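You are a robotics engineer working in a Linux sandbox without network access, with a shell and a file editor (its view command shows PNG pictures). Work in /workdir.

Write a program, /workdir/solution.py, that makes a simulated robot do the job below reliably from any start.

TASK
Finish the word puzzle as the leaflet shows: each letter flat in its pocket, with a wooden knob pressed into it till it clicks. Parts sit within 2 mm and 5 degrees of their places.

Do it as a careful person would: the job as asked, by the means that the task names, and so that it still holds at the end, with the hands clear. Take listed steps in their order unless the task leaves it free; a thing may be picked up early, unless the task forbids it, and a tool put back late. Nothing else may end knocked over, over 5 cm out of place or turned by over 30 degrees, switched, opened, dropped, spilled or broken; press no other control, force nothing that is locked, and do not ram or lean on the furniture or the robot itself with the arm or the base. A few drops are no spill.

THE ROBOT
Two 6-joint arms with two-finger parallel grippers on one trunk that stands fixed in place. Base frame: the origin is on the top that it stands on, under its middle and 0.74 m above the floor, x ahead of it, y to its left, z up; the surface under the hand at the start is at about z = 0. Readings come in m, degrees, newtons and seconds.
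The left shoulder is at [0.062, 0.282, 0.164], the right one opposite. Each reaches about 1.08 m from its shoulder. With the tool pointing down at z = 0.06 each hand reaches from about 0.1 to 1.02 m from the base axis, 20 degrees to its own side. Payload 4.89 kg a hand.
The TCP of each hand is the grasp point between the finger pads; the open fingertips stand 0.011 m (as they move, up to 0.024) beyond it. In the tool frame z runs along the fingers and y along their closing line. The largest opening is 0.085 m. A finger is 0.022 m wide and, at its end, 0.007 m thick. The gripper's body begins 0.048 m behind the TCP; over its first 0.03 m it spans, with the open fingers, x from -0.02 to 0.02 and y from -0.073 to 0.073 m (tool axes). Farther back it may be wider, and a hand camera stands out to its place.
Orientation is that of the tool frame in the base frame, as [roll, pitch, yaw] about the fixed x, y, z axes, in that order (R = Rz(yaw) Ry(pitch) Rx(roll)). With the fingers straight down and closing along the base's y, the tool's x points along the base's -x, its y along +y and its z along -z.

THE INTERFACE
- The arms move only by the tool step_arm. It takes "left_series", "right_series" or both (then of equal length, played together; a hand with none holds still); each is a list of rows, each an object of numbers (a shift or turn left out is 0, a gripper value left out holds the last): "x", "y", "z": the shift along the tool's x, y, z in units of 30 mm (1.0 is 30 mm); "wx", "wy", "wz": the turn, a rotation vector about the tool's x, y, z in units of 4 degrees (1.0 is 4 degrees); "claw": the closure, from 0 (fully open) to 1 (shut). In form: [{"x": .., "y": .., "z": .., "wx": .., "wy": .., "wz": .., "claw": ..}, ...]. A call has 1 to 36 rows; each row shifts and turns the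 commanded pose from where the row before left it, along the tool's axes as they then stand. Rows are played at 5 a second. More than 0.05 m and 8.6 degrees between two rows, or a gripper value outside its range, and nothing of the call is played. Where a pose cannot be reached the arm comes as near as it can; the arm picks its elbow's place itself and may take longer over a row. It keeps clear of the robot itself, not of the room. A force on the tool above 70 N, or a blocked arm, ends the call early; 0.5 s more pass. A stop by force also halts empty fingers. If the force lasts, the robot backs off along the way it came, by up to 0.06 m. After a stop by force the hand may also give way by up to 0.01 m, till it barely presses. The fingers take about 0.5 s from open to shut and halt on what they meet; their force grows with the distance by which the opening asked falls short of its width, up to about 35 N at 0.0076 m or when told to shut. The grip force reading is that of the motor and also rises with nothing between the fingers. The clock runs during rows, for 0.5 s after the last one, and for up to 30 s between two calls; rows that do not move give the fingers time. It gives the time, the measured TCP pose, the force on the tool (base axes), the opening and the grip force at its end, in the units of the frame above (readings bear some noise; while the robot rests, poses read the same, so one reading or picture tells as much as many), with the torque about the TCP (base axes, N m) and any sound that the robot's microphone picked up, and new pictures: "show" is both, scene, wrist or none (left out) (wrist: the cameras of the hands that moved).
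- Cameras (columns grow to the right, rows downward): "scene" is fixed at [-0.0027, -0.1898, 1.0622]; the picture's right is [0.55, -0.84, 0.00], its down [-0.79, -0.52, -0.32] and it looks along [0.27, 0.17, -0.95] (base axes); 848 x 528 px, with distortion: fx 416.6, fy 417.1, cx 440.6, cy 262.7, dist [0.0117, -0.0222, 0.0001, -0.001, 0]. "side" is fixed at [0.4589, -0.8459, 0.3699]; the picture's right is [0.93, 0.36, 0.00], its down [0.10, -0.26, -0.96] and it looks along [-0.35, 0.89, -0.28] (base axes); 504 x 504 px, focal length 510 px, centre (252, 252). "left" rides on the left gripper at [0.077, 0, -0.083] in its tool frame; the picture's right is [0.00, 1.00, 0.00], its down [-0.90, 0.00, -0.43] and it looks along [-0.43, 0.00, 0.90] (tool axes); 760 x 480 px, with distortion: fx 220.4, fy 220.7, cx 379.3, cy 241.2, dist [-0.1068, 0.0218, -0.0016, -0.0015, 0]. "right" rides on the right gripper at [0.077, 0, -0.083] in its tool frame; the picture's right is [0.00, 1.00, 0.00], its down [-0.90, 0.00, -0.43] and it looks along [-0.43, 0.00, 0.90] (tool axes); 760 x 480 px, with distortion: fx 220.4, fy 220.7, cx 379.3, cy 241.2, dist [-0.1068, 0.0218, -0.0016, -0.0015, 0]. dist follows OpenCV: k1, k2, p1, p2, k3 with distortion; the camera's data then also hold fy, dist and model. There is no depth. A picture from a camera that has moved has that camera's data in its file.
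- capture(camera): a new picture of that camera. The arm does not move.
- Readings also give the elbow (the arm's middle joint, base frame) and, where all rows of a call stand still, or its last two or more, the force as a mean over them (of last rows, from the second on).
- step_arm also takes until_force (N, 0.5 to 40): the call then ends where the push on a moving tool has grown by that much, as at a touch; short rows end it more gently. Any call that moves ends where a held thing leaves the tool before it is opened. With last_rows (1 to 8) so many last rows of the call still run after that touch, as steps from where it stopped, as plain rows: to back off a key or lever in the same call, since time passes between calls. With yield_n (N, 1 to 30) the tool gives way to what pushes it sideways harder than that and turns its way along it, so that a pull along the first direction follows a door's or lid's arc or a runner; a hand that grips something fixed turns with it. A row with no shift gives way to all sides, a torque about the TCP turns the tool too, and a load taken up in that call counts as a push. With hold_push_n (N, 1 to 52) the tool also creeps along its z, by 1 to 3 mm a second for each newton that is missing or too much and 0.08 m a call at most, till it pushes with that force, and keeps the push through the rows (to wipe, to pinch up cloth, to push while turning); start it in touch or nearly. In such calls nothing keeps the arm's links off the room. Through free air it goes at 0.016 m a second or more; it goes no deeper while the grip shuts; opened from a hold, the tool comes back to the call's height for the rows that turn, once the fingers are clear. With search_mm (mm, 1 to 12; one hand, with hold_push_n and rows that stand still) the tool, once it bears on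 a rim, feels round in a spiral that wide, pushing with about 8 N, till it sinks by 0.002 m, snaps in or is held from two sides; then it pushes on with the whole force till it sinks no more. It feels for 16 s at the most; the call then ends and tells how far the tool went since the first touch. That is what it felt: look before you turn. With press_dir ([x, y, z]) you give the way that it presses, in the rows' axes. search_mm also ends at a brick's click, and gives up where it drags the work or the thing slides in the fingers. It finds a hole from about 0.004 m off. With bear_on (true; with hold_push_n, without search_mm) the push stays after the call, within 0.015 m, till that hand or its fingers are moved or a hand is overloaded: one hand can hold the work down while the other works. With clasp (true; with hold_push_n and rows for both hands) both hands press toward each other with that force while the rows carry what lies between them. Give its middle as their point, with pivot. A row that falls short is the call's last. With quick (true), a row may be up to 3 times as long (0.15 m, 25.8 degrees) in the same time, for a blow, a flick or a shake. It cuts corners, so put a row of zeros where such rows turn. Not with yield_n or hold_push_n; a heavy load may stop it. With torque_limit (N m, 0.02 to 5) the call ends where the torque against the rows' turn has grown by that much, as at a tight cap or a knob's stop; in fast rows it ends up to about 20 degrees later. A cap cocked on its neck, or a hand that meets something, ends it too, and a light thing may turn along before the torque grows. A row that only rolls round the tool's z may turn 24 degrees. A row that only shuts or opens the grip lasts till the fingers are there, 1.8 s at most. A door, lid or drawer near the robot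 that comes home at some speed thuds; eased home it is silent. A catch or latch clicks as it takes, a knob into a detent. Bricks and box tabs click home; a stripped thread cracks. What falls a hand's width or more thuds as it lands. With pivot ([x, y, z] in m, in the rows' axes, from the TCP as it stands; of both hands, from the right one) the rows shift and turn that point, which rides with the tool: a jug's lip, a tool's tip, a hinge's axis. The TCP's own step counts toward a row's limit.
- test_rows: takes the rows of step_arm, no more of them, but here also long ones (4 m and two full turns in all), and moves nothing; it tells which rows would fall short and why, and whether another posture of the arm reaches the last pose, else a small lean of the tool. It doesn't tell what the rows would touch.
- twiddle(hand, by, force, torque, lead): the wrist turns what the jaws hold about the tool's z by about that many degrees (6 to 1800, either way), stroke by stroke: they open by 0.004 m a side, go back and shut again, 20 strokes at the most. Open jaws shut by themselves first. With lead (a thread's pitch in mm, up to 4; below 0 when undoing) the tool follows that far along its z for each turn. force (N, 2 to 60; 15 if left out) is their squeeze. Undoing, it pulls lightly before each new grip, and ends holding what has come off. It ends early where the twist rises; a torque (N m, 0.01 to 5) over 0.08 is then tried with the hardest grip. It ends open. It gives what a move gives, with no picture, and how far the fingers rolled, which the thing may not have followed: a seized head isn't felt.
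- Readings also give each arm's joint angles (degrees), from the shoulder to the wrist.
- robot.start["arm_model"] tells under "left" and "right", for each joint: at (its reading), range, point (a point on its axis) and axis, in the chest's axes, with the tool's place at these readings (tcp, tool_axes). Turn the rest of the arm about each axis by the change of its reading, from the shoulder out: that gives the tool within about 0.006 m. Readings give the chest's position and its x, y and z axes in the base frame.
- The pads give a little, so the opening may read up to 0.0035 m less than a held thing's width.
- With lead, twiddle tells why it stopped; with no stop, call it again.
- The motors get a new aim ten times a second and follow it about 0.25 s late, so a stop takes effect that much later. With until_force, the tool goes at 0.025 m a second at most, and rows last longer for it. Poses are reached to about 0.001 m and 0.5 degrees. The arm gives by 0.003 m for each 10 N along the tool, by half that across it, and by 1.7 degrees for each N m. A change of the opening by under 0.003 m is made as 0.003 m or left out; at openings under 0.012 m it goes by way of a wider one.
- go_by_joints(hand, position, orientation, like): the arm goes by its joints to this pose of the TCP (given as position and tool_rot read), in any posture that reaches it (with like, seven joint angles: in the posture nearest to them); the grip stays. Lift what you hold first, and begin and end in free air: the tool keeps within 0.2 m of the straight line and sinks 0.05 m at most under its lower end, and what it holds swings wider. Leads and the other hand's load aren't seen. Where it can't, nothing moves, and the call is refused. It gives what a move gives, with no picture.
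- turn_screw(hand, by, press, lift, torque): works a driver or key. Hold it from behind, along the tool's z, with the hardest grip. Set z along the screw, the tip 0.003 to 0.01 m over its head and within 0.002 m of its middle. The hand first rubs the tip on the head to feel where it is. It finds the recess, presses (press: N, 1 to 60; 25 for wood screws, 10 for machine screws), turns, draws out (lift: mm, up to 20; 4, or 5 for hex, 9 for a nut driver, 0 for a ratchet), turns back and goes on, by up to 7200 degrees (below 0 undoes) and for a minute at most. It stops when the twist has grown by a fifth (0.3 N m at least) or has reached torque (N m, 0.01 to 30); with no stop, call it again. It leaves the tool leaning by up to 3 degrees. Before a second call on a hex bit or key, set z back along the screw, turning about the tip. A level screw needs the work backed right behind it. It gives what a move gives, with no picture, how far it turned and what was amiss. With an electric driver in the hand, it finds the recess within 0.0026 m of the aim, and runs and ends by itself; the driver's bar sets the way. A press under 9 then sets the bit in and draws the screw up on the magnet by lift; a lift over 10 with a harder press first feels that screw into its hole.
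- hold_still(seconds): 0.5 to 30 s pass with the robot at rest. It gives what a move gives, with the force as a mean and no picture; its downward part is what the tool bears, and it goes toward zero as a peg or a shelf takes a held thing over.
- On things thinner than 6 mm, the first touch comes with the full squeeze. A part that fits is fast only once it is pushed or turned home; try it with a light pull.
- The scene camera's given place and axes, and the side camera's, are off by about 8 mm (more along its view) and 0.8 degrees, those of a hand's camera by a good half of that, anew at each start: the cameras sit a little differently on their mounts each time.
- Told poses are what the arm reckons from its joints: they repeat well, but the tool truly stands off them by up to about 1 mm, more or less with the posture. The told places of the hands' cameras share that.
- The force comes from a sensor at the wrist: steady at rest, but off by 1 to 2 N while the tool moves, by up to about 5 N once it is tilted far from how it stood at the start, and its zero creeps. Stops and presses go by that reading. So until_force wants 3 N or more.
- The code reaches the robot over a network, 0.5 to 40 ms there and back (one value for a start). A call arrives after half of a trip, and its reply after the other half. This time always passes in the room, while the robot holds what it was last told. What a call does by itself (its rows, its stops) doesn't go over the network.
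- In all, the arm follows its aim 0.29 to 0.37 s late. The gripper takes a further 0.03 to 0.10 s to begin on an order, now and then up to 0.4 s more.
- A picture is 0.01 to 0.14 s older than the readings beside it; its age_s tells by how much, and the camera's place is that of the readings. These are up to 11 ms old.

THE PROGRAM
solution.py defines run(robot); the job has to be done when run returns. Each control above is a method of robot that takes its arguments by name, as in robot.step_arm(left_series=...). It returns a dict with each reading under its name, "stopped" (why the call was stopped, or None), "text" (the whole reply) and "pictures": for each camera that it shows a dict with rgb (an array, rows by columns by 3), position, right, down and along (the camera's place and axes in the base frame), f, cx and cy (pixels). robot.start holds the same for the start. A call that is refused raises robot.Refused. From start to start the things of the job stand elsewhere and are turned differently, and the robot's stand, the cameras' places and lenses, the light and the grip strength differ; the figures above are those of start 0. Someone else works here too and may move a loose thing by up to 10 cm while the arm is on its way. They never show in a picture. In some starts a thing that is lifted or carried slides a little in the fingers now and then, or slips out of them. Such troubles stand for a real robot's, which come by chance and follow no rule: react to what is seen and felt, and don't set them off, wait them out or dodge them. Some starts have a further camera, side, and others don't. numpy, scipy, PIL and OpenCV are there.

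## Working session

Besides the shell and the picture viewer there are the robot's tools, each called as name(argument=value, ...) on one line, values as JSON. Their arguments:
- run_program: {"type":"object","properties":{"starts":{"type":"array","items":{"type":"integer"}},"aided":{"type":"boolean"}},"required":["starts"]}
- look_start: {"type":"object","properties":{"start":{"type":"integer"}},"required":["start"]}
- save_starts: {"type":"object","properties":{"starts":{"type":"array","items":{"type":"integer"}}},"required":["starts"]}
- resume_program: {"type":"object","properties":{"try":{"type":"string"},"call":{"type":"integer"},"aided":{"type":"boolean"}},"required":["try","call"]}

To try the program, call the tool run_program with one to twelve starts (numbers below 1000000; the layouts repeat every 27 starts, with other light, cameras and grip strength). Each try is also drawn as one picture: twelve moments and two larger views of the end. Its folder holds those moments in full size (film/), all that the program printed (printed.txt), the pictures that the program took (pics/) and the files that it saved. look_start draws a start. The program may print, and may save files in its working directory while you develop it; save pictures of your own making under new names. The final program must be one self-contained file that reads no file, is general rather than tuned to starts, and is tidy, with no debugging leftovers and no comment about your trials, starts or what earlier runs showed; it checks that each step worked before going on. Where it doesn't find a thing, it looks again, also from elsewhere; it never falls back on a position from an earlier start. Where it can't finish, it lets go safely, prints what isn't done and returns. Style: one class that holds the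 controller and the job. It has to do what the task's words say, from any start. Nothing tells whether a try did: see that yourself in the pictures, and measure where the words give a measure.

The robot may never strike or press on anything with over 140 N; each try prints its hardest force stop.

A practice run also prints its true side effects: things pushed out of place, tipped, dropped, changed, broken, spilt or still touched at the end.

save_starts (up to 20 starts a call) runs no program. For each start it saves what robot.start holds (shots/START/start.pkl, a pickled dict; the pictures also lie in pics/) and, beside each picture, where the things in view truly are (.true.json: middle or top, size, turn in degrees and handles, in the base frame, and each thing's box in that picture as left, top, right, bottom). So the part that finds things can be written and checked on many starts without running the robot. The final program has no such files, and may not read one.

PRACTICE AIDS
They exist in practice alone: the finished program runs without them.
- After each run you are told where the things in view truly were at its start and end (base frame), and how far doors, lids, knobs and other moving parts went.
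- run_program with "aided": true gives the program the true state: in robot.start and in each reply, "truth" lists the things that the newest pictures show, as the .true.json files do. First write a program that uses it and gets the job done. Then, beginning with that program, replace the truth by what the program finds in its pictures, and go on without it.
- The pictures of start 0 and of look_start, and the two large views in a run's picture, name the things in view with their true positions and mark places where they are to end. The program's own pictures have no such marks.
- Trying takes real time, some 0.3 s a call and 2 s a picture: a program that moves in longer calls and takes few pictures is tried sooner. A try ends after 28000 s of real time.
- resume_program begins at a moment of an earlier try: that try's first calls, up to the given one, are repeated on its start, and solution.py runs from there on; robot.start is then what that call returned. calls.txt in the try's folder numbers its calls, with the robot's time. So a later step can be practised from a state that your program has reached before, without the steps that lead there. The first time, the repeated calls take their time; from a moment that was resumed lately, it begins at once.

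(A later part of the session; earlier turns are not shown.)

```bash
cd /workdir && sed -n 1,260p src/f_job.py
```

```text
    def close_views(self, target, count=3, height=0.135):
        views = []
        for _ in range(count):
            views += filter(None, [self.look_at(target + self.random.normal(size=3) * 4 * MM, height, apart_from=views)])
        return views

    def wide_views(self, again=False):
        """Pictures of the whole table: from set places at first, from nearer and elsewhere when looking again."""
        if again:
            targets = grid([0.1, 0.36], [-0.2, 0.03, 0.26, 0.47], [0]) + self.random.normal(size=(8, 3)) * [0.03, 0.03, 0]
            return list(filter(None, (self.look_at(target, 0.3) for target in targets)))
        tools = [tool_frame(vec(x, y, z), 180, lean) @ frame(-CAMERA) for x, y, z, lean in SURVEY]
        return [self.table_view(self.picture()) for tool in tools if self.travel(joints_for(self.hand, tool))]

    # ------------------------------------------------------------ knowing what lies where

    @property
    def camera(self):
        return self.cameras[self.hand]

    @property
    def to_do(self):
        return [name for name in WORD if name not in self.fixed]

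    def things(self):
        return [*self.flats.values(), *self.knobs, *self.fixed.values()]

    def level_solids(self, without=None):
        return ([flat_solid(name, self.camera.board) for name in ("board", "base", "stops")]
                + [flat_solid(flat.name, flat.pose) for flat in self.flats.values() if flat is not without])

    def solids(self, without=None):
        knobs = [body for knob in self.things() if knob.name == "knob" and knob is not without for body in solids_of(knob)]
        return [MAST_FOOT, *self.furniture, *self.level_solids(without), *knobs]

    def board_only(self, view):
        """A view without the parts that hide some of the board."""
        return cover(view, [carried(thing.pose, points_of(thing.name)) for thing in self.things()])

    def calibrate(self, board):
        """Fits the board's pose and the camera's mounting together, to pictures of the board from all round."""
        views = [self.look_at(place(board) + [0, aside, 0], height, azimuth + np.arange(-30, 31, 15), [lean])
                 for azimuth, aside, height, lean in BOARD_VIEWS]
        views = list(filter(None, views))
        views += self.close_views(place(board), len(BOARD_VIEWS) - len(views), 0.18)
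        if self.camera.white is None:
            self.camera.white = table_tint(views, plane(place(board), 0.25, 5 * MM))
        self.camera.board = fit_mounting([self.board_only(view) for view in views], board) if views else None
        return views

    def survey(self):
        """Finds the board, the furniture and all the parts."""
        table = vec(0.25, 0.1, 0)
        for attempt in range(4):
            views = self.wide_views(again=attempt > 0)
            self.camera.white = table_tint(views, plane(table, (0.25, 0.4), 5 * MM))
            score, board = find_flat(views, SHAPES["board"], table, (0.3, 0.45), 4 * MM, 6)
            near_views = self.calibrate(board) if score > 0.4 else []
            if self.camera.board is not None:
                self.furniture = find_furniture(views, self.camera.board)
                pieces = [piece for body in self.furniture for piece in solid_pieces(body)]
                self.scan([cover(view, pieces) for view in views + near_views])
                return
        raise RuntimeError("the board is not to be found")

    def scan(self, views):
        """Notes the letters, the block and whatever may be a knob, anywhere on the table."""
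        centre = place(self.camera.board) + [0.03, 0, 0]
        for name in (*WORD, "block"):
            if name not in self.flats:
                score, pose = find_flat(views, SHAPES[name], centre, 0.25 if name == "block" else (0.34, 0.52), 3 * MM, 6)
                if score > 0.2:
                    self.flats[name] = part(name, pose)
        for strength, spot in knob_spots(self.knob_views(views), self.level_solids(), centre, (0.34, 0.52), 2 * MM):
            self.suspect_knob(spot, strength)

    def suspect_knob(self, spot, rank):
        if all(length((spot - middle(knob))[:2]) > 0.02 for knob in self.knobs) and self.in_the_open(spot):
            self.knobs.append(part("knob", frame(spot - [7 * MM, 0, 0]), rank))

    def in_the_open(self, point):
        off_the_stand = (segment_gap(point, point, STAND.a, STAND.b) > STAND.radius).all()
        return off_the_stand and solid_gap(point, self.furniture) > 8 * MM

    def knob_views(self, views):
        return [with_backdrop(view, self.camera.board, self.flats.values()) for view in views]

    def follow_board(self, views):
        """The board has a little play between its stops."""
        self.camera.board = fit([self.board_only(view) for view in views], SHAPES["board"], self.camera.board, BOARD_PLAY)

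    def inspect(self, centre):
        """Looks closely at the things round a point; those that are not there any more are forgotten."""
        def near(thing, reach=0.04):
            return length((middle(thing) - centre)[:2]) < reach

        views = self.close_views(centre)
        if not views:
            self.knobs = [knob for knob in self.knobs if not near(knob, 0.01)]
            raise RuntimeError("no picture can be taken of a part")
        if ground(centre[None], self.level_solids()[:3]).any():
            self.follow_board(views)
        flats = [flat for flat in self.flats.values() if near(flat, 0.11) and flat.name not in self.fixed]
        for flat in flats:
            score, pose = find_part(views, flat, self.camera.board, self.level_solids(flat))
            if score > 0.45 and (near(flat) or not flat.seated):
                flat.pose = pose
                flat.fresh, flat.seated = near(flat), self.in_pocket(flat)
            elif near(flat, 0.02):
                del self.flats[flat.name]
        views = self.knob_views(views)
        standing = [fit_standing_knob(views, flat) for flat in flats if flat.name in WORD and flat.fresh and near(flat)]
        standing = [pose for score, pose in standing if score > 0.6]
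        views = [cover(view, [carried(pose, 1.15 * KNOB_POINTS) for pose in standing]) for view in views]
        found = [part("knob", pose) for pose in standing + find_knobs(views, self.level_solids(), centre, 0.065)
                 if self.in_the_open(middle(part("knob", pose)))]
        for knob in found:
            knob.fresh = near(knob)
        self.knobs = found + [knob for knob in self.knobs if not near(knob, 0.04)
                              and all(length(middle(knob) - middle(new)) > 0.015 for new in found)]

    def pocket(self, name):
        return self.camera.board @ POCKET[name]

    def in_pocket(self, flat):
        return flat.name in WORD and (np.abs(to_twist(inverse(self.pocket(flat.name)) @ flat.pose)) < SEAT).all()

    def perched(self, knob):
        """Whether a knob lies on the board or on another thing, and not on the table alone."""
        under = ground(carried(knob.pose, vec([0, 9, 20], 0, 0) * MM), self.level_solids(), MM)
        return under.max() > 0 or (knob.rank == 1 and abs(dip_of(knob.pose) - LYING_DIP) > 9)

    # ------------------------------------------------------------ planning

    def homes(self, thing, others):
        """The poses, with their costs, in which a thing is to be let go.

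        A knob's peg is at the mouth of the next hole; a letter that lies face down is about to tip over on bare table.
        """
        if face_down(thing):
            return spare_places(thing, others, TIPPING_DIP, (0, 90, 180, 270))
        if thing.name in WORD:
            return self.pocket(thing.name)[None], np.zeros(1)
        letter = self.flats.get(self.to_do[0])
        pose = letter.pose if letter and letter.seated else self.pocket(self.to_do[0])
        return frame(hole_of(part(self.to_do[0], pose)) + PEG_TIP * UP, np.arange(0, 360, 15), 90), np.zeros(24)

    def varied_grips(self, hand, thing, others, for_setting=False):
        """The free grips on a thing; those like one that has failed cost more, and setbacks stir the order."""
        grips = free_grips(hand, thing, others, for_setting)
        cost = grips.cost + self.random.random(len(grips.cost)) * 1.5 * max(self.setbacks - 1, 0)
        for tool in self.failed_grips:
            cost += 4 * (length(place(grips.tool - tool)) < 0.02) * (dot(grips.tool[:, :3, :3], tool[:3, :3]).sum(1) > 2.85)
        return altered(grips, cost=cost)

    def way_home(self, thing, others):
        """(grip, goal) by which the right hand can bring a thing straight to its place, or None."""
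        goals, costs = self.homes(thing, others)
        costs += self.random.random(len(goals)) * self.setbacks
        way = delivery("right", self.varied_grips("right", thing, others, for_setting=True), goals, costs, others)
        return way and (way[0], goals[way[1]])

    def way_aside(self, hand, thing, others):
        """(grip, goal) by which a hand can lay a thing on bare table, best where it has a way home from; or None."""
        grips = self.varied_grips(hand, thing, others)
        goals, costs = spare_places(thing, others, LYING_DIP if thing.name == "knob" else 180 * face_down(thing))
        first = way = delivery(hand, grips, goals, costs, others)
        for _ in range(30):
            if way is None or self.way_home(altered(thing, pose=goals[way[1]]), others):
                break
            tried = goals[way[1]]
            costs[(np.abs(wrap(yaw(goals) - yaw(tried))) < 1) & (length(place(goals) - place(tried)) < 0.1)] = np.nan
            way = delivery(hand, grips, goals, costs, others)
        way = way or first
        return way and (way[0], goals[way[1]])

    # ------------------------------------------------------------ handling

    def hover_over(self, tool):
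        for thing in self.things():
            thing.fresh = False
        if not self.travel(joints_for(self.hand, shifted(tool, HOVER * UP))):
            raise RuntimeError("the arm did not get where it was going")

    def approach(self, tool, height):
        """Down to a little over a pose, and exactly there."""
        over = shifted(tool, height * UP)
        if not self.play([over], stride=0.012, until_force=3 * TOUCH):
            raise RuntimeError("the hand was held up on its way down")
        self.settle(over)

    def come_down_to(self, thing, tool, opening):
        """Checks from above that a thing is still there and brings the tool near; gives the tool pose as it has to be."""
        self.opening[self.hand] = opening
        self.hover_over(tool)
        views, shape = self.knob_views([self.picture()]), SHAPES[thing.name]
        pose = fit(views, shape, thing.pose, NEAR_LYING if thing.name == "knob" else NEAR_FLAT, (3, 2, 1.5))
        shift = (middle(altered(thing, pose=pose)) - middle(thing)) * [1, 1, 0]
        turn = length(to_twist(inverse(pose) @ thing.pose)[3:])
        if agreement(views, shape, pose) < 0.45 or length(shift) > 3 * MM or turn > 8:
            raise RuntimeError("a part is not where it was")
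        thing.pose = shifted(thing.pose, shift)
        self.approach(shifted(tool, shift), 0.02)
        return shifted(tool, shift)

    def take(self, thing, grip):
        """Grips a thing and lifts it."""
        self.tried_grips = [grip.tool]
        short = self.lower(self.come_down_to(thing, grip.tool, grip.opening))
        if short > 2.5 * MM:
            raise RuntimeError("the fingers came down on something")
        if self.readings["stopped"]:
            self.play([shifted(self.tool(), 0.8 * MM * UP)])
        self.set_opening(grip.width - SQUEEZE if grip.width > 2 * SQUEEZE else 0.0)
        self.held = Record(thing=thing, grip=grip, source=self.tool(), pose=inverse(self.tool()) @ thing.pose)
        self.held.pose[1, 3] = grip.held[1, 3]
        self.load = carried(self.held.pose, points_of(thing.name))
        if abs(self.width() - grip.width) > 4.5 * MM:
            raise RuntimeError("the grip is not the one planned")
        self.rise()
        self.check_grip()

    def gripping(self):
        return self.width() > self.opening[self.hand] + 5 * MM

    def check_grip(self):
        if not self.gripping():
            raise RuntimeError("a part has slipped out")

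    def nudge_clear(self, knob, nudge):
        """Moves a knob a little way with the shut fingertips, away from what it lies against."""
        back, self.opening[self.hand] = backed_off(nudge.tool), 0.0
        self.hover_over(shifted(nudge.tool, back))
        self.approach(shifted(nudge.tool, back), 0.02)
        self.approach(nudge.tool, 6 * MM)
        placed = abs(self.lower(shifted(nudge.tool, -nudge.depth * UP)) - nudge.depth) < 2 * MM
        if placed:
            start = shifted(self.tool(), -0.4 * nudge.depth * UP)
            self.play([start, shifted(start, nudge.stroke)], stride=0.002, until_force=3 * TOUCH)
            knob.pose = shifted(knob.pose, nudge.stroke / 2)
        self.play([shifted(self.tool(), 6 * MM * UP), shifted(self.tool(), back + 0.02 * UP)], stride=0.012)
        self.rise()
        if not placed:
            raise RuntimeError("the fingers did not come down where they should")

    def look_in_hand(self):
        """Measures how the held thing sits in the fingers; gives the picture."""
        self.check_grip()
        held, view = self.held, self.picture()
        views = [with_backdrop(view, self.camera.board, [flat for flat in self.flats.values() if flat is not held.thing])]
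        shape = altered(SHAPES[held.thing.name], lifted=True)
        freedom = HELD_KNOB if held.thing.name == "knob" else HELD_LETTER
        near = fit(views, shape, self.tool() @ held.pose, freedom, (3, 2, 1.5, 1.5))
        far = fit(views, shape, self.tool() @ held.pose, 6 * freedom, (8, 6, 4, 3, 2, 1.5, 1.5))
        score, held.thing.pose = best([(agreement(views, shape, near), near), (agreement(views, shape, far) - 0.08, far)])
        held.pose = inverse(self.tool()) @ held.thing.pose
        if score < 0.35:
            raise RuntimeError("a part has shifted in the fingers")
        return view
```

```bash
cd /workdir && sed -n 260,500p src/f_job.py
```

```text
        return view

    def let_go(self):
        thing = self.held.thing
        thing.pose = self.tool() @ self.held.pose
        thing.pose = shifted(thing.pose, min(0.04 - middle(thing)[2], 0.0) * UP)
        self.set_opening(min(max(self.held.grip.opening, self.width() + 4 * MM), FULL_OPENING))
        self.held, self.load = None, np.empty((0, 3))
        self.rise()

    def set_down(self, tool):
        self.hover_over(tool)
        self.lower(shifted(tool, -4 * MM * UP))
        self.let_go()
        self.setbacks = 0

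    def aim_home(self, goal):
        """The tool pose that brings the held thing to a pose given in the board's axes, measured from right above."""
        self.hover_over(self.camera.board @ goal @ inverse(self.held.pose))
        self.follow_board([self.table_view(self.look_in_hand())])
        tool = self.camera.board @ goal @ inverse(self.held.pose)
        spare = room(self.hand, shifted(tool, 6 * MM * UP)[None], self.held.grip.opening, self.solids(self.held.thing))[0]
        if spare < -2 * MM:
            raise RuntimeError("a part sits badly in the fingers")
        return tool

    def lay_in(self, letter):
        """Lowers the held letter into its pocket, and lets go only if it has gone in."""
        for x, y in ((0, 0), (0, 0), (0, 1.4), (0, -1.4), (1.4, 0), (-1.4, 0)):
            tool = self.aim_home(POCKET[letter.name] @ frame(vec(x, y, 0) * MM))
            self.approach(tool, 0.011)
            if self.lower(shifted(tool, -2 * MM * UP)) < 5.7 * MM:
                return self.let_go()
            self.rise()
        self.suspect_knob(middle(part(letter.name, self.pocket(letter.name))), 0.5)
        raise RuntimeError(f"the {letter.name} does not go into its pocket")

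    def stand_in(self, letter, goal):
        """Feels for the hole with the held knob's peg, which goes deeper there than beside it, and leaves it standing."""
        tool = self.aim_home(inverse(self.camera.board) @ goal)
        letter.seated = False
        beside = shifted(tool, 6.5 * MM * letter.pose[:3, 1])
        self.approach(beside, 6 * MM)
        level = self.lower(shifted(beside, -5 * MM * UP)) - 5 * MM
        if abs(level) > 4 * MM:
            raise RuntimeError(f"the peg does not touch the {letter.name} where it should")
        for offset in carried(frame(0 * UP, yaw(tool)), PECKS):
            self.check_grip()
            over = shifted(tool, offset + (level + 2.5 * MM) * UP)
            self.play([shifted(self.tool(), 2.5 * MM * UP), over])
            self.settle(over)
            if self.lower(shifted(over, -7.5 * MM * UP)) < 4.2 * MM:
                self.send([{}] * 5, hold_push_n=SEATING_PUSH, press_dir=(-self.tool()[2, :3]).tolist())
                self.aim[self.hand] = self.tool()
                return self.let_go()
        raise RuntimeError(f"the peg does not find the hole of the {letter.name}")

    def press(self, knob, letter):
        """Presses a standing knob home with the shut fingertips, which draw it over the hole and rock it if it jams."""
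        hole = hole_of(letter)
        tools = tool_frame(vec(*place(knob.pose)[:2], hole[2] + PEG_ROOT + HEAD_TOP), np.arange(0, 360, 15))
        tools = tools @ frame(-fingertip(0.0) * UP)
        tools = tools[room(self.hand, tools, 0.0, self.solids(knob)) > 0]
        self.opening[self.hand], knob.fresh = 0.0, False
        number = self.go_to_any(shifted(tools, HOVER * UP), self.random.random(len(tools)) * self.setbacks)
        if number is None:
            raise RuntimeError("there is no room to press a knob")
        deepest = shifted(tools[number], -3 * MM * UP)
        self.approach(tools[number], 0.011)
        if self.lower(deepest) < MM:
            raise RuntimeError(f"there is no knob in the {letter.name}")
        for force in PRESS_FORCES:
            rocking = hole + 2 * MM * heading(np.arange(0, 361 * (force > 25), 30))
            path = np.r_[np.linspace(place(self.tool()), hole, 4), rocking, [hole] * 5]
            shifts = np.diff(path, axis=0) * [1, 1, 0] @ self.tool()[:3, :3] / 0.03
            rows = [{"x": x, "y": y} for x, y, _ in shifts.tolist()]
            if self.send(rows, hold_push_n=force)["stopped"] or letter.name in self.clicked:
                break
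        self.aim[self.hand] = self.tool()
        self.play([shifted(self.tool(), (force * 0.3 + 4) * MM * UP)])
        proud = self.lower(shifted(self.tool(), (place(deepest) - place(self.tool()))[2] * UP)) - 3 * MM
        self.rise()
        clicked = letter.name in self.clicked
        if not (proud < 2.5 * MM if clicked else -2.2 * MM < proud < 1.2 * MM):
            raise RuntimeError(f"the knob does not go home in the {letter.name}")
        if not clicked and letter.name not in LOPSIDED:
            letter.pose, letter.seated = letter.pose @ FACE_DOWN, False
            raise RuntimeError(f"the knob sinks in without a click, so the {letter.name} lies face down")
        self.knobs = [other for other in self.knobs if other is not knob]
        self.fixed[letter.name] = altered(knob, pose=frame(hole + PEG_ROOT * UP, 0, 90))
        self.setbacks = 0

    # ------------------------------------------------------------ the job

    def put_aside(self, thing):
        """Lays a thing on bare table; where the hand cannot take it, sees to it that it can be taken."""
        others = self.solids(thing)
        way = self.way_aside(self.hand, thing, others)
        hemmed_in = thing.name == "knob" and solid_gap(place(thing.pose), others) < (0.025 if way else 0.04)
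        on_table = place(thing.pose)[2] < HEAD_RADIUS + 2 * MM
        doubtful = way is None or (on_table and (way[0].cost > 8 or self.setbacks % 4 == 3))
        to_nudge = hemmed_in and doubtful and self.setbacks % 4 != 2

        def nudge_by(hand):
            return to_nudge and (roll(hand, thing, others) or (way is None and shove(hand, thing, others)))

        nudge = nudge_by(self.hand)
        if nudge:
            self.setbacks += 1
            return self.nudge_clear(thing, nudge)
        if way:
            self.take(thing, way[0])
            return self.set_down(way[1] @ inverse(way[0].held))
        if self.hand == "right" and (self.way_aside("left", thing, others) or nudge_by("left")):
            return self.hand_over(thing)
        loose = [other for other in [*self.knobs, *self.flats.values()] if other is not thing and other.name != "block"
                 and other.rank == 1 and not other.seated and length(middle(other) - middle(thing)) < 0.08]
        for other in sorted(loose, key=lambda other: length(middle(other) - middle(thing))):
            if self.way_aside(self.hand, other, self.solids(other)):
                return self.put_aside(other)
        thing.fresh = False
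        raise RuntimeError("no grip can be had on a part")

    def hand_over(self, thing):
        """Has the left hand bring a thing to where the right one can take it."""
        board, centre = self.camera.board, middle(thing)
        self.take_turn("left")
        if self.camera.board is None:
            self.calibrate(board)
        if self.camera.board is None:
            raise RuntimeError("the left camera does not make out the board")
        thing.fresh = False
        self.inspect(centre)
        alike = [other for other in self.things() if other.name == thing.name and other.fresh]
        if alike:
            self.put_aside(min(alike, key=lambda other: length(middle(other) - centre)))

    def next_thing(self, letter):
        """What has to be dealt with next for a letter to lie in its pocket with a knob in it; None if it is lost."""
        def promise(knob):
            trouble = sum(length(middle(knob) - spot) < 0.02 for spot in self.troubles)
            return knob.rank + 9 * stands_in(knob, letter) + (length(middle(knob) - middle(letter)) < 0.05) - 0.3 * trouble

        if letter.seated:
            return max(self.knobs, default=None, key=lambda knob: promise(knob) + 0.5 * knob.fresh)
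        pocket = middle(part(letter.name, self.pocket(letter.name)))
        perched = [knob for knob in self.knobs if self.perched(knob) and not stands_in(knob, letter)]
        in_the_way = [knob for knob in perched if promise(knob) > -0.3
                      and (length(middle(knob) - middle(letter)) < 0.06 or length(middle(knob) - pocket) < 0.1)]
        return letter if not letter.fresh and self.in_pocket(letter) else (in_the_way + [letter])[0]

    def step(self, name):
        """Takes one step toward a letter's lying in its pocket with a knob pressed into it."""
        self.tried_grips = []
        self.take_turn("right")
        letter = self.flats.get(name)
        thing = letter and self.next_thing(letter)
        if thing is None:
            return self.scan(self.wide_views(again=True))
        self.focus = middle(thing)
        if not thing.fresh:
            return self.inspect(self.focus)
        if thing.name == "knob" and stands_in(thing, letter):
            return self.press(thing, letter)
        ready = thing is letter or (letter.seated and not self.perched(thing))
        way = ready and self.setbacks % 4 != 3 and self.way_home(thing, self.solids(thing))
        if not way:
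            return self.put_aside(thing)
        self.take(thing, way[0])
        if face_down(thing):
            return self.set_down(way[1] @ inverse(way[0].held))
        return self.lay_in(letter) if thing is letter else self.stand_in(letter, way[1])

    def look_over(self):
        """Checks that the finished letters still lie in their pockets; those that don't are to be done again."""
        def shown_at(home, name, views):
            return views and agreement(views, SHAPES[name], fit(views, SHAPES[name], home, NEAR_FLAT)) > 0.6

        overview = self.close_views(place(self.camera.board), height=0.19)
        for name in WORD:
            home = self.pocket(name)
            if not (shown_at(home, name, overview) or shown_at(home, name, self.close_views(place(home)))):
                self.knobs.append(self.fixed.pop(name))
                self.flats[name].seated = False

    def recover(self):
        """After a setback: puts back what the hand holds, and clears the hand from the table."""
        self.setbacks += 1
        self.troubles.append(self.focus)
        self.failed_grips += self.tried_grips
        if self.held is not None:
            self.send([{}] * 2)
            source = self.held.source
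            if self.gripping() and length(place(self.tool()) - place(source)) > 3 * MM:
                self.rise()
                self.travel(joints_for(self.hand, shifted(source, HOVER * UP)))
                self.lower(shifted(self.tool(), (place(source) - place(self.tool()))[2] * UP))
            self.let_go()
        self.rise()

    def work(self):
        for hand in MIRROR:
            self.hand = hand
            self.rise(0.33)
            if hand == "right":
                self.travel(DRAWN_IN)
        self.take_turn("right")
        self.survey()
        for _ in range(MOST_STEPS):
            name = self.to_do[0]
            try:
                self.step(name)
            except self.mishaps as setback:
                print(f"Setback at the {name}: {setback}.")
                self.recover()
            if not self.to_do:
                self.look_over()
            if not self.to_do:
                return
            if self.setbacks > MOST_SETBACKS:
                break
        raise RuntimeError("there were too many setbacks")

    def run(self):
        try:
            self.work()
        except self.mishaps as trouble:
            self.recover()
            print(f"Not finished, as {trouble}. Still to do: {', '.join(self.to_do)}.")
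        self.rise(0.15)


def run(robot):
    WordPuzzle(robot).run()
```

```bash
cd /workdir && cat src/d_grips.py && cat src/dev_log.py
```

```text
# ---------------------------------------------------------------- grips and plans

# Where the fingers take a letter: x and y of the middle between them, their closing direction, the width, a cost,
# and how far within the pads' edges the contact has to lie, which is most where a round end could be squeezed out.
LETTER_GRIPS = {"P": [(14.9, 7.9, 0, 45.3, 0, 3.4), (11.5, 7.9, 90, 49.25, 1, 3.4), (12.7, 7.9, 90, 49.25, 2, 3.4),
                      (1, 0, 90, 65, 2, 4.4), (0, -24.75, 0, 15.5, 4, 3.4)],
                "L": [(0, -3, 0, 15.5, 0, 2.5), (0, 10, 0, 15.5, 2, 2.5), (21, -24.75, 90, 15.5, 3, 2.5),
                      (1, 0, 90, 65, 3, 4.4)],
                "A": [(3.14, -17.29, -22.84, 53.9, 0, 4.4), (-3.14, -17.29, 22.84, 53.9, 0, 4.4),
                      (0, -24.75, 0, 57.2, 3, 4.4), (10.4, 0, 112.84, 69.2, 2, 4.4), (-10.4, 0, 67.16, 69.2, 2, 4.4)],
                "Y": [(0, -17, 0, 15.5, 0, 2.5), (0, 24.75, 0, 51.2, 3, 4.4), (8.9, 0, 70.2, 68.1, 2, 4.4),
                      (-8.9, 0, -70.2, 68.1, 2, 4.4)]}
# A lying knob is taken by head, neck or end to end: x, the closing direction against its axis, the width, a cost.
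KNOB_GRIPS = [(0, 90, 15, 0), (0, 70, 15, 2), (0, 110, 15, 2), (0, 50, 15, 4), (0, 130, 15, 4), (12, 90, 12, 2),
              (9, 0, 28.3, 3), (9, 12, 28.3, 5), (9, -12, 28.3, 5)]


def pinches(pose, contact, closing, width, cost, leans, acrosses, depths, least):
    """Grips on a thing at a pose, the pads' lowest corner going so deep below a point of contact given in its axes.

    The contact lies across from the pads' middle, and at least so far within their edges.
    """
    side, lean, across, depth, spare = grid([-90, 90], leans, np.array(acrosses) * MM, np.array(depths) * MM,
                                            np.array([12, 7, 4]) * MM).T
    point = carried(pose, contact[None] * MM)[0]
    depth = np.minimum(depth, point[2] - MM)
    back = (depth - (PAD_HALF_WIDTH + np.sign(lean) * across) * np.sin(np.radians(np.abs(lean)))) / np.cos(np.radians(lean))
    hold = np.minimum(back, PAD_HALF_WIDTH - np.abs(across))
    tools = tool_frame(point, closing + side, lean) @ frame(vec(-across, 0, back - fingertip(width * MM)))
    cost = cost + np.abs(lean) / 25 + 4 * ramp(hold, 5 * MM, 0) + np.abs(across) / 0.01 + 2 * ramp(spare, 0.012, 0.004)
    grips = Record(tool=tools, held=inverse(tools) @ pose, cost=cost,
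                   width=np.full(len(tools), width * MM), opening=width * MM + spare)
    return chosen(grips, hold >= least * MM)


def chosen(grips, which):
    return Record(**{key: values[which] for key, values in vars(grips).items()})


def joined(sets):
    return Record(**{key: np.concatenate([vars(grips)[key] for grips in sets]) for key in vars(sets[0])})


def grips_on(thing, for_setting=False):
    """All the ways to take a thing; for setting it, those that show a letter's top, turn it over, or leave a peg free."""
    pose = thing.pose
    if thing.name in WORD:
        leans, depths, level = [0, 15, -15, 30, -30, 42, -42], [8, 4.5, 3], 1.5 if face_down(thing) else 9.5
        if for_setting:
            leans, depths = ([-42, 42, 50, 58], [8]) if face_down(thing) else ([0, 15, -15, 30], [4.5, 3])
        sunk = abs(carried(pose, points_of(thing.name))[:, 2].min() - POCKET_FLOOR) < 2 * MM
        return joined([pinches(pose, vec(x, y, level), azimuth_of(pose[:3, :3] @ heading(closing)), width, cost, leans,
                               [0, 4.5, -4.5, 7.5, -7.5], depths, 2.5 if sunk else least)
                       for x, y, closing, width, cost, least in LETTER_GRIPS[thing.name]])
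    if for_setting:
        grips = pinches(pose, vec(0, 0, 0), yaw(pose) + 90, 15, 0, [38, 45, 52, 58], [-6.4], [6.4], 3.0)
        grips.cost += np.abs(np.degrees(np.arccos(grips.held[:, 2, 0])) - 31) / 5
        return chosen(grips, grips.held[:, 2, 0] > 0.5)
    options = ([0, 20, -20, 40, -40, 52, -52], [0, 4, -4, 7.5, -7.5], [6, 4, 2.5, 1.5, 0.8], 0.7)
    if abs(dip_of(pose)) > 65:
        turns = [pose @ from_twist(vec(0, 0, 0, angle, 0, 0)) for angle in range(0, 360, 30)]
        x, width = (0, 15) if dip_of(pose) > 0 else (12, 12)
        grips = joined([pinches(turn, vec(x, 0, 0), azimuth_of(turn[:3, 1]), width, 0, *options) for turn in turns])
    else:
        grips = joined([pinches(pose, vec(x, 0, 0), yaw(pose) + closing, width, cost, *options)
                        for x, closing, width, cost in KNOB_GRIPS if closing == 90 or abs(dip_of(pose)) < 30])
    head = place(grips.held)
    off_pads = length(np.maximum(vec(np.abs(head[:, 0]) - PAD_HALF_WIDTH, head[:, 2] - fingertip(grips.width)), 0))
    from_above = (frame(0 * UP, 0, LYING_DIP) @ inverse(grips.held))[:, 2, 2] < -0.55
    return chosen(grips, from_above & ((grips.width > 13 * MM) | (off_pads > 5.5 * MM)))


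def tightness(spare):
    return 5 * ramp(spare, 3 * MM, 0)


def free_grips(hand, thing, others, for_setting=False):
    """The grips that a hand can come down to and close, past the other things, cheapest first."""
    grips = grips_on(thing, for_setting)
    grips = chosen(grips, room(hand, grips.tool, grips.width, others, [0.0]) > 0)
    spare = room(hand, grips.tool, grips.opening, others + solids_of(thing))
    grips.cost = grips.cost + tightness(spare) + 1e3 * (spare <= 0)
    return chosen(grips, np.argsort(grips.cost)[:min((spare > 0).sum(), 300)])


def delivery(hand, grips, goals, goal_costs, others):
    """The cheapest (grip, number of a goal) by which a hand can set a thing down at one of these poses, or None."""
    tools = (goals @ inverse(grips.held)[:, None]).reshape(-1, 4, 4)
    grip, goal = np.divmod(np.arange(len(tools)), len(goals))
    start, end = joints_for(hand, grips.tool)[grip], joints_for(hand, tools)
    straight_wrist = ramp(np.abs(start[:, 4] - 90), 50, 70) + ramp(np.abs(end[:, 4] - 90), 50, 70)
    cost = grips.cost[grip] + goal_costs[goal] + np.abs(end - start) @ JOINT_COST + 8 * straight_wrist
    cost[tools[:, 2, 2] > -0.25] = np.nan
    order = np.argsort(cost)[:np.isfinite(cost).sum()]
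    for first in range(0, min(len(order), 6000), 300):
        batch = order[first:first + 300]
        spare = room(hand, shifted(tools[batch], 6 * MM * UP), grips.opening[grip[batch]], others, [0.0, HOVER - 6 * MM])
        if (spare > 0).any():
            cheapest = batch[np.argmin(cost[batch] + tightness(spare) + 1e3 * (spare <= 0))]
            return chosen(grips, grip[cheapest]), goal[cheapest]
    return None


def backed_off(tools):
    """Level shifts that take leaning tools out from under what they reach beneath."""
    return tools[..., :3, 2] * [-0.07, -0.07, 0]


def best_nudge(hand, tools, strokes, gain, depth, others):
    """Of strokes with the shut fingertips, which first feel so much deeper, the free one that gains most; or None."""
    for share in np.linspace(0, 1, 7):
        along = shifted(tools, share * strokes)
        gain = gain * (room(hand, along, 0.0, others, [0.0, 6 * MM]) > 0)
        gain = gain * (room(hand, shifted(along, backed_off(tools)), 0.0, others, [0.02, HOVER]) > 0)
    index = np.argmax(gain)
    return Record(tool=tools[index], stroke=strokes[index], depth=depth) if gain[index] > 0 else None


def roll(hand, knob, others):
    """A nudge by which the fingertips, set on a knob's head, roll it toward open table."""
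    azimuth, turn, ahead = grid(np.arange(0, 360, 15), [0, 180], np.array([-5.5, -2, 2, 6]) * MM).T
    way, axis, head = heading(azimuth), heading(yaw(knob.pose)), place(knob.pose)
    tools = tool_frame(head + HEAD_RADIUS * UP - ahead[:, None] * way, azimuth + turn) @ frame(-fingertip(0.0) * UP)
    rolled = 0.01 * (way - 0.8 * dot(way, axis)[:, None] * axis)
    gain = solid_gap(head + rolled, others) - solid_gap(head, others) + 0.1 * ahead
    return best_nudge(hand, tools, 2 * (ahead[:, None] + 0.01) * way, gain, 3 * MM, others)


def shove(hand, knob, others):
    """A nudge by which a corner of the leaning fingertips pushes a knob, peg first, along what it lies against."""
    turn, side, facing, lean, overlap = grid(np.arange(-90, 91, 5), [90, -90], [1, -1], [15, 21, 27, 33], [MM, 2.5 * MM]).T
    azimuth, head = yaw(knob.pose) + turn, place(knob.pose)
    way, rise = heading(azimuth), 2 * PAD_HALF_WIDTH * np.sin(np.radians(lean))
    corner = vec(head[0], head[1], rise + 0.8 * MM) + overlap[:, None] * heading(azimuth + side) - 0.018 * way
    tools = tool_frame(corner, azimuth + side * facing, lean * facing)
    tools = tools @ frame(-vec(facing * PAD_HALF_WIDTH, 0, fingertip(0.0)))
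    gaps = solid_gap(head + np.linspace(0, 0.07, 8)[:, None, None] * way, others) - solid_gap(head, others)
    gain = (gaps[-1] - 2 * rise + overlap + 0.02) * (gaps.min(0) > -MM) * (gaps[-1] > 0.01)
    return best_nudge(hand, tools, 0.06 * way, gain, 0.0, others)


def spare_places(thing, others, dip, turns=(0,)):
    """Poses, with their costs, in which a thing touches bare table, tilted by a dip toward one of its sides."""
    spots = grid(np.arange(0.14, 0.5, 0.03), np.arange(-0.3, 0.31, 0.03), [0])
    rims = spots[:, None] + (0.02 if thing.name == "knob" else 0.04) * heading(np.arange(0, 360, 30)) + 5 * MM * UP
    gaps, way = solid_gap(rims, others).min(1), length(spots - middle(thing))
    costs = way / 0.15 + 6 * ramp(gaps, 0.05, 0.015) + 5 * ramp(spots[:, 0], 0.22, 0.1) + 5 * (way < 0.04)
    number, angle, turn = grid([i for i in np.argsort(costs) if gaps[i] > 0.015][:12], np.arange(0, 360, 30), turns).T
    number, points = number.astype(int), points_of(thing.name)
    poses = frame(spots[number], angle, dip) @ frame(0 * UP, turn) @ frame(-points.mean(0))
    return shifted(poses, -carried(poses, points)[..., 2:].min(1) * UP), costs[number]


import pickle,builtins,time,traceback,sys
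_log=open('log.txt','w')
def print(*a): builtins.print(*a,file=_log,flush=True)
np.set_printoptions(precision=1,suppress=True,linewidth=200)
COL=dict(P='red l',L='yellow l',A='green l',Y='blue l',knob='wooden knob',block='block')
def _d(name,pose): return f"{name}({place(pose)[0]*1e3:.1f},{place(pose)[1]*1e3:.1f},{place(pose)[2]*1e3:.1f} y{yaw(pose):.1f} d{dip_of(pose):.1f}"+(f" r{np.degrees(np.arcsin(pose[2,1])):.1f})" if name!='knob' else ')')
_agreement=agreement
class Dev(WordPuzzle):
    n=0; truth=None; depth=0
    def err(self,name,pose):
        if not self.truth: return ''
        c=carried(pose,np.array([[dict(P=.0149,L=.01385,knob=.009).get(name,0),0,0 if name=='knob' else .0055]]))[0]
        T=[t for t in self.truth if COL[name] in t['name'] and (name=='block' or 'block' not in t['name'])]
        if not T: return '[no truth]'
        t=min(T,key=lambda t:length(c-t['centre']))
        return f"[err {(c-t['centre'])*1e3} tyaw {t['yaw']} tilt {t['tilt']}]"
    def picture(self):
        cap=self.robot.capture; box={}
        class R:
            def capture(s,**k): box['o']=cap(**k); return box['o']
        rob,self.robot=self.robot,R()
        try: v=super().picture()
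        finally: self.robot=rob
        o=box['o']; self.truth=o.get('truth') or None
        pic=dict(o['pictures'][self.hand]); pic['rgb']=cv2.imencode('.png',pic['rgb'])[1]
        pickle.dump(dict(pic=pic,tool=self.tool(),w=self.width(),hand=self.hand,tag=sys._getframe(1).f_code.co_name,truth=self.truth,q=self.joints(),camera=self.camera,cameras=self.cameras,flats=self.flats,knobs=self.knobs,fixed=self.fixed,furniture=self.furniture,held=self.held),open(f'v_{self.n:03d}.pkl','wb')); self.n+=1
        return v
    def send(self,rows,**k):
        r=super().send(rows,**k); st=r['stopped'] or ''
        if st or r.get('heard') or 'hold_push_n' in k:
            print('    send',*[f'{a}={b}' for a,b in k.items() if a!='press_dir'],'|','touch' if 'as much as was asked' in st else st[:90],'|',r.get('heard') or '',place(self.tool())*1e3,'w%.1f'%(self.width()*1e3),np.array(r.get(self.hand+'_mean force',r[self.hand+'_wrist_force'])))
        return r
    def nudge_clear(self,knob,n):
        print('ROLL' if n.depth>0 else 'SHOVE',self.hand,_d('knob',knob.pose),n.stroke*1e3,f'az{yaw(n.tool):.0f} lean{-dip_of(n.tool):.0f} v{self.n}'); super().nudge_clear(knob,n)
    def play(self,path,*a,**k):
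        r=super().play(path,*a,**k)
        if not r and not self.readings['stopped']: print('    ASTRAY',to_twist(inverse(path[-1])@self.tool())*[1e3,1e3,1e3,1,1,1],self.joints())
        return r
    def travel(self,goal):
        r=super().travel(goal)
        if not r: print('    travel failed',goal)
        return r
    def calibrate(self,board):
        v=super().calibrate(board); b=self.camera.board
        print('calibrate',self.hand,len(v),b is not None and _d('B',b),to_twist(self.camera.correction)*[1e3,1e3,1e3,1,1,1]); return v
    def scan(self,views):
        super().scan(views)
        print('scan',len(views),*[_d(t.name,t.pose) for t in self.flats.values()],*[f"k{middle(k)*1e3}{k.rank:.2f}" for k in self.knobs],'furn',*[place(b.pose)*100 for b in self.furniture])
    def inspect(self,c):
        n=self.n; old=list(self.knobs); super().inspect(c)
        print(f"inspect {c*1e3} v{n}-{self.n-1} t{self.readings['time_s']}")
        for t in self.things():
            if t.fresh or (t.name=='knob' and not any(t is o for o in old) and not any(t is o for o in self.fixed.values())): print('   ',_d(t.name,t.pose),'seated' if getattr(t,'seated',0) else '',self.err(t.name,t.pose))
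    def take(self,thing,grip):
        print('take',self.hand,_d(thing.name,thing.pose),f"az{yaw(grip.tool):.0f} lean{-dip_of(grip.tool):.0f} w{grip.width*1e3:.1f} open{grip.opening*1e3:.1f} cost{grip.cost:.1f} v{self.n}")
        super().take(thing,grip); print('    holds w%.1f'%(self.width()*1e3),to_twist(inverse(grip.held)@self.held.pose)*[1e3,1e3,1e3,1,1,1])
    def lower(self,goal):
        r=super().lower(goal); print('    lower short %.1f'%(r*1e3),sys._getframe(1).f_code.co_name); return r
    def look_in_hand(self):
        p=self.held.pose
        try: return super().look_in_hand()
        finally: print(f'    in hand v{self.n-1} w{self.width()*1e3:.1f}',to_twist(inverse(p)@self.held.pose)*[1e3,1e3,1e3,1,1,1],_d(self.held.thing.name,self.held.thing.pose),self.err(self.held.thing.name,self.held.thing.pose))
    def aim_home(self,goal):
        b=self.camera.board; t=super().aim_home(goal); print('    board',to_twist(inverse(b)@self.camera.board)[[0,1,5]]*[1e3,1e3,1],f"az{yaw(t):.0f} lean{-dip_of(t):.0f}",place(t)*1e3); return t
    def press(self,knob,letter):
        print('press',letter.name); super().press(knob,letter); print('PRESSED',letter.name,letter.name in self.clicked,self.readings['time_s'])
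    def resume(self):
        self.recover() if self.held else 0; self.setbacks=0; self.survey=self.rise=lambda *a:0; t=self.travel; self.travel=lambda g:0; tt=self.take_turn
        def take_turn(h): self.hand=_S['hand']; del self.rise,self.travel,self.take_turn
        self.take_turn=take_turn; self.work()
def agreement(views,shape,pose):
    a=_agreement(views,shape,pose); f=sys._getframe(1).f_code.co_name
    if f in('come_down_to','look_in_hand','calibrate','look_over'): builtins.print(f' <{f[:4]} {a:.2f}>',file=_log,end='')
    return a
def run(robot):
    c=Dev(robot); t=time.process_time()
    try: c.run()
    except Exception: print(traceback.format_exc()); builtins.print('CRASH',traceback.format_exc()[-300:])
    builtins.print('done',''.join(c.fixed),'t',c.readings['time_s'],'pics',c.n,'cpu %.0f'%(time.process_time()-t))
```

```bash
cd /workdir && cat src/a_geom.py
```

```text
"""Finishes the PLAY word puzzle: each letter into its pocket, then a knob into it, as the leaflet orders."""
import itertools
from types import SimpleNamespace as Record

import cv2
import numpy as np
from scipy.spatial.transform import Rotation

MM = 1e-3
UP = np.array([0.0, 0.0, 1.0])


def altered(record, **changes):
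    return Record(**{**vars(record), **changes})


# ---------------------------------------------------------------- geometry (m, degrees; poses are 4 x 4)

def length(v):
    return np.linalg.norm(v, axis=-1)


def unit(v):
    return v / (length(v)[..., None] + 1e-12)


def dot(a, b):
    return np.sum(a * b, axis=-1)


def vec(*parts):
    return np.stack(np.broadcast_arrays(*parts), axis=-1).astype(float)


def grid(*axes):
    return vec(*np.meshgrid(*axes, indexing="ij")).reshape(-1, len(axes))


def wrap(angle):
    return (angle + 180.0) % 360.0 - 180.0


def heading(azimuth, dip=0.0):
    """Unit vector of an azimuth and a dip below the horizontal."""
    a, d = np.radians(azimuth), np.radians(dip)
    return vec(np.cos(a) * np.cos(d), np.sin(a) * np.cos(d), -np.sin(d))


def azimuth_of(v):
    return np.degrees(np.arctan2(v[..., 1], v[..., 0]))


def frame(origin, azimuth=0.0, dip=0.0):
    """Pose whose x has that azimuth and dip, and whose y is level."""
    return from_axes(origin, heading(azimuth, dip), heading(azimuth, dip - 90.0))


def tool_frame(origin, azimuth, lean=0.0):
    """Tool pose with the camera toward an azimuth; a positive lean points the fingers that way too."""
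    return from_axes(origin, heading(azimuth, -lean), heading(azimuth, 90.0 - lean))


def from_axes(origin, x, z):
    origin, x, z = np.broadcast_arrays(origin, x, z)
    pose = np.zeros(x.shape[:-1] + (4, 4))
    pose[..., :3, :] = np.stack([x, np.cross(z, x), z, origin], -1)
    pose[..., 3, 3] = 1.0
    return pose


def from_twist(twist):
    """Pose of a shift and a rotation vector."""
    turn = Rotation.from_rotvec(twist[3:], degrees=True).as_matrix()
    return from_axes(twist[:3], turn[:, 0], turn[:, 2])


def to_twist(pose):
    return np.r_[place(pose), Rotation.from_matrix(pose[:3, :3]).as_rotvec(degrees=True)]


def place(pose):
    return pose[..., :3, 3]


def yaw(pose):
    return azimuth_of(pose[..., :3, 0])


def dip_of(pose):
    return -np.degrees(np.arcsin(np.clip(pose[..., 2, 0], -1, 1)))


def shifted(pose, shift):
    return frame(shift) @ pose


def carried(pose, points):
    """Points (n, 3) given in a pose's own axes, in the axes that the pose is given in."""
    return points @ np.swapaxes(pose[..., :3, :3], -1, -2) + place(pose)[..., None, :]


inverse = np.linalg.inv


def segment_gap(a0, a1, b0, b1):
    """Least distance between the segments a0-a1 and b0-b1."""
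    u, v, w = a1 - a0, b1 - b0, a0 - b0
    uu, vv, uv, uw, vw = dot(u, u) + 1e-12, dot(v, v) + 1e-12, dot(u, v), dot(u, w), dot(v, w)
    s = np.clip((uv * vw - vv * uw) / (uu * vv - uv * uv + 1e-14), 0, 1)
    t = np.clip((uv * s + vw) / vv, 0, 1)
    s = np.clip((uv * t - uw) / uu, 0, 1)
    return length(w + s[..., None] * u - t[..., None] * v)


def sample(image, pixels, method=cv2.INTER_LINEAR):
    """An image's values at pixels (..., 2), given as (column, row)."""
    flat = np.float32(pixels).reshape(-1, 2)
    rows = np.resize(flat, (len(flat) // 256 + 1, 256, 2))
    values = cv2.remap(image, rows, None, method, borderMode=cv2.BORDER_REPLICATE)
    return values.reshape(-1, *image.shape[2:])[:len(flat)].reshape(pixels.shape[:-1] + image.shape[2:])


def signed_distance(mask):
    """By how many pixels each pixel lies outside a mask."""
    return cv2.distanceTransform(1 - mask, cv2.DIST_L2, 5) - cv2.distanceTransform(mask, cv2.DIST_L2, 5)


def outline_gap(shape, points):
    """How far outside a flat shape's outline points lie, given in its own axes."""
    return sample(shape.distance, points[..., 1::-1] / MM + len(shape.distance) // 2)


def solid(pose, half, rounding=0.0, shape=None):
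    """A box of those half sizes, grown by a rounding; with a shape, only what lies within its outline."""
    return Record(pose=pose, half=np.array(half, float), rounding=rounding, shape=shape)


def solid_gap(points, solids, reach=0.05):
    """Distance of points (..., 3) from the nearest solid, negative inside; exact up to the reach."""
    flat = points.reshape(-1, 3)
    gap = np.full(len(flat), reach)
    for body in solids:
        local = (flat - place(body.pose)) @ body.pose[:3, :3]
        out = np.abs(local) - body.half
        near = np.flatnonzero(np.maximum(np.maximum(out[:, 0], out[:, 1]), out[:, 2]) < body.rounding + reach)
        out = out[near] if body.shape is None else vec(outline_gap(body.shape, local[near]), out[near, 2])
        gap[near] = np.minimum(gap[near], length(np.maximum(out, 0)) + np.minimum(out.max(-1), 0) - body.rounding)
    return gap.reshape(points.shape[:-1])


def ground(points, solids, inset=0.0):
    """Height of the table, or of the flat things on it, under points."""
    height = np.zeros(points.shape[:-1])
    for body in solids:
        if body.shape is not None:
            over = outline_gap(body.shape, carried(inverse(body.pose), points)) < -inset
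            height = np.maximum(height, over * (place(body.pose)[2] + body.half[2]))
    return height


# ---------------------------------------------------------------- the robot

MIRROR = {"right": np.array([1.0, 1.0, 1.0]), "left": np.array([1.0, -1.0, 1.0])}
OTHER = {"right": "left", "left": "right"}
SHOULDER = np.array([0.06, -0.42, 0.164])
JOINT_LOW = np.array([-167.0, -92.0, 10.0, -62.0, 14.0, -171.0])
JOINT_HIGH = np.array([167.0, 109.0, 156.0, 269.0, 166.0, 171.0])
DRAWN_IN = np.array([0.0, -35.0, 100.0, 65.0, 90.0, 0.0])
PARKED = np.array([-165.0, -10.0, 90.0, 80.0, 90.0, 0.0])
FULL_OPENING = 0.0852
PAD_HALF_WIDTH = 0.011
CAMERA = np.array([0.077, 0.0, -0.083])
# The camera mast's foot, plate and pole, and the arms' flared feet, as capsules: both ends and a radius.
STAND = np.array([[0, 0, 0, 0, 0, 0.04, 0.05],
                  [-0.11, 0.018, 0.095, 0.058, 0.018, 0.095, 0.014], [-0.11, -0.018, 0.095, 0.058, -0.018, 0.095, 0.014],
                  [-0.02, 0, 0.11, -0.2, 0, 1.05, 0.03],
                  [0.06, 0.42, -0.02, 0.06, 0.42, 0.01, 0.083], [0.06, -0.42, -0.02, 0.06, -0.42, 0.01, 0.083]])
STAND = Record(a=STAND[:, :3], b=STAND[:, 3:6], radius=STAND[:, 6])
MARGINS = np.array([22, 22, 18, 6, 6, 5, 5]) * MM
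# The robot's own limit for its elbow at the mast is known only roughly, so room to spare there counts for less.
MAST_SHARE = 0.15
JOINT_COST = np.array([0.02, 0.02, 0.02, 0.01, 0.01, 0.01])
HOVER = 0.05
TABLE = solid(frame(-UP), [2.0, 2.0, 1.0])
MAST_FOOT = solid(frame(0.02 * UP), [0, 0, 0.02], STAND.radius[0])
TRAVEL_FLOOR = solid(frame(-UP), [2.0, 2.0, 1.043])
UNSURVEYED = solid(frame(vec(0.7, 0, 0)), [0.3, 1.0, 0.28])


def fingertip(opening):
    """How far the fingertips stand beyond the TCP."""
    return np.sqrt(0.0575 ** 2 - (opening / 2 - 0.0055) ** 2) - 0.033


def arm_chain(hand, q):
    """Points and directions along an arm for joint angles q (..., 6), in the base frame."""
    _, q2, q3, q4, q5, q6 = np.moveaxis(np.radians(q), -1, 0)[..., None]
    out, side = heading(q[..., 0]), heading(q[..., 0] + 90.0)
    upper = np.sin(q2) * out + np.cos(q2) * UP
    fore = np.sin(q2 + q3) * out + np.cos(q2 + q3) * UP
    link = np.cos(q2 + q3 - q4) * out - np.sin(q2 + q3 - q4) * UP
    z = np.cross(side, link) * np.sin(q5) + side * np.cos(q5)
    x = -link * np.cos(q6) - np.cross(z, link) * np.sin(q6)
    elbow = SHOULDER + 0.425 * upper
    wrist = elbow + 0.392 * fore
    tcp = wrist + 0.134 * side + 0.1 * link + 0.242 * z
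    m = MIRROR[hand]
    return Record(shoulder=SHOULDER * m + 0 * out, elbow=elbow * m, wrist=wrist * m, side=side * m, upper=upper * m,
                  link=link * m, tool=from_axes(tcp * m, x * m, z * m))


def joints_for(hand, tool):
    """Joint angles (..., 6) for tool poses, with the elbow up; NaN where out of reach or range."""
    m = MIRROR[hand]
    x, z = tool[..., :3, 0] * m, tool[..., :3, 2] * m
    w = place(tool) * m - 0.242 * z - SHOULDER
    with np.errstate(invalid="ignore", divide="ignore"):
        q1 = azimuth_of(w) - np.degrees(np.arcsin(0.134 / np.hypot(w[..., 0], w[..., 1])))
        out, side = heading(q1), heading(q1 + 90.0)
        link = unit(np.cross(z, side))
        w = w - 0.1 * link
        reach, rise = dot(w, out), w[..., 2]
        q3 = np.arccos((reach ** 2 + rise ** 2 - 0.425 ** 2 - 0.392 ** 2) / (2 * 0.425 * 0.392))
        q2 = np.arctan2(reach, rise) - np.arctan2(0.392 * np.sin(q3), 0.425 + 0.392 * np.cos(q3))
        q4 = q2 + q3 - np.arctan2(-link[..., 2], dot(link, out))
        q6 = np.arctan2(-dot(x, np.cross(z, link)), -dot(x, link))
        q = np.degrees(vec(np.radians(q1), q2, q3, q4, np.arccos(dot(z, side)), q6))
        q[..., 3] = wrap(q[..., 3] - 104.0) + 104.0
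        return np.where(np.all((q >= JOINT_LOW) & (q <= JOINT_HIGH), -1, keepdims=True), q, np.nan)


def even_way(hand, ends):
    """Postures from one to another, along which the tool rises or sinks evenly."""
    q = np.linspace(*ends, 7)
    tools = arm_chain(hand, q).tool
    heights = place(tools)[:, 2:]
    even = joints_for(hand, shifted(tools, (np.linspace(heights[0], heights[-1], 7) - heights) * UP))
    return np.where(np.isnan(even), q, even)


def arm_capsules(hand, q, opening):
    """An arm as capsules: foot, shoulder, upper arm, elbow, forearm, two wrist links, then the hand's parts."""
    c = arm_chain(hand, q)
    bend = c.wrist + 0.134 * c.side
    half = opening / 2

    def tool(*point):
        return carried(c.tool, vec(*point)[..., None, :])[..., 0, :]

    parts = [(c.shoulder - 0.12 * UP, c.shoulder + 0.019 * UP, 0.062),
             (c.shoulder + 0.038 * c.side, c.shoulder + 0.158 * c.side, 0.06),
             (c.shoulder + 0.138 * c.side, c.shoulder + 0.138 * c.side + 0.4 * c.upper, 0.05),
             (c.elbow + 0.027 * c.side, c.elbow + 0.147 * c.side, 0.055),
             (c.elbow + 0.007 * c.side, c.wrist + 0.007 * c.side, 0.038),
             (c.wrist - 0.013 * c.side, c.wrist + 0.127 * c.side, 0.04),
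             (bend - 0.01 * c.link, bend + 0.11 * c.link, 0.04),
             (tool(0, 0, -0.262), tool(0, 0, -0.1), 0.04),
             (tool(0.082, -0.006, -0.094), tool(0.082, 0.006, -0.094), 0.024),
             (tool(-0.04, 0, -0.11), tool(-0.04, 0, -0.083), 0.016),
             (tool(0, -0.036 - 0.4 * half, -0.062), tool(0, 0.036 + 0.4 * half, -0.062), 0.021),
             (tool(0, -0.032 - 0.5 * half, -0.032), tool(0, -0.004 - half, 0), 0.016),
             (tool(0, 0.032 + 0.5 * half, -0.032), tool(0, 0.004 + half, 0), 0.016)]
    return Record(a=np.stack([a for a, _, _ in parts], -2), b=np.stack([b for _, b, _ in parts], -2),
                  radius=np.array([radius for _, _, radius in parts]), tool=c.tool)


def capsule_gap(one, some, other, others):
    """Least gap between some capsules of one body and some of another."""
    gaps = segment_gap(one.a[..., some, None, :], one.b[..., some, None, :],
                       other.a[..., None, others, :], other.b[..., None, others, :])
    return (gaps - one.radius[some, None] - other.radius[others]).min((-1, -2))


def finger_points(opening):
    """Points over the inner and outer faces of both fingers, with the ribs behind their pads, in the tool's axes."""
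    x, back, outer, side = grid(np.linspace(-1, 1, 5) * PAD_HALF_WIDTH, np.array([0, 6, 11, 19, 30]) * MM,
                                [0, 1], [-1, 1]).T
    thickness = np.where((np.abs(x) < 8 * MM) & (back > 0), 0.0117, 0.0072 + 0.15 * back)
    opening = np.asarray(opening)[..., None]
    return vec(x, side * (opening / 2 + outer * thickness), fingertip(opening) - back)


def clearance(hand, q, opening, solids, other_q=PARKED):
    """Room to spare for an arm in the postures q (n, 6); negative where it comes too near to anything."""
    arm, other = arm_capsules(hand, q, opening), arm_capsules(OTHER[hand], other_q, FULL_OPENING)
    balls = np.linspace(arm.a[:, 4:11], arm.b[:, 4:11], 5, axis=2)
    return np.min([capsule_gap(arm, np.s_[5:], arm, np.s_[:3]) - 0.036,
                   capsule_gap(arm, np.s_[8:], arm, np.s_[3:5]) - 0.02,
                   capsule_gap(arm, np.s_[2:], other, np.s_[:]) - 0.036,
                   (capsule_gap(arm, np.s_[2:4], STAND, np.s_[3:4]) - 0.028) * MAST_SHARE,
                   capsule_gap(arm, np.s_[4:], STAND, np.s_[:]) - 0.007,
                   (solid_gap(balls, solids + [TABLE], 0.07) - (arm.radius[4:11] + MARGINS)[:, None]).min((1, 2)),
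                   solid_gap(carried(arm.tool, finger_points(opening)) + MM * UP, solids).min(1) - 1.2 * MM], 0)


def room(hand, tools, opening, solids, lifts=(0.0, 0.012, HOVER)):
    """The least clearance on the way straight down to tool poses (n, 4, 4); negative too where out of reach."""
    spare, opening = np.ones(len(tools)), np.broadcast_to(opening, len(tools))
    for lift in lifts:
        q = joints_for(hand, shifted(tools, lift * UP))
        spare[np.isnan(q[:, 0])] = -1.0
        free = spare > 0
        if free.any():
            spare[free] = np.minimum(spare[free], clearance(hand, q[free], opening[free], solids))
    return spare
```

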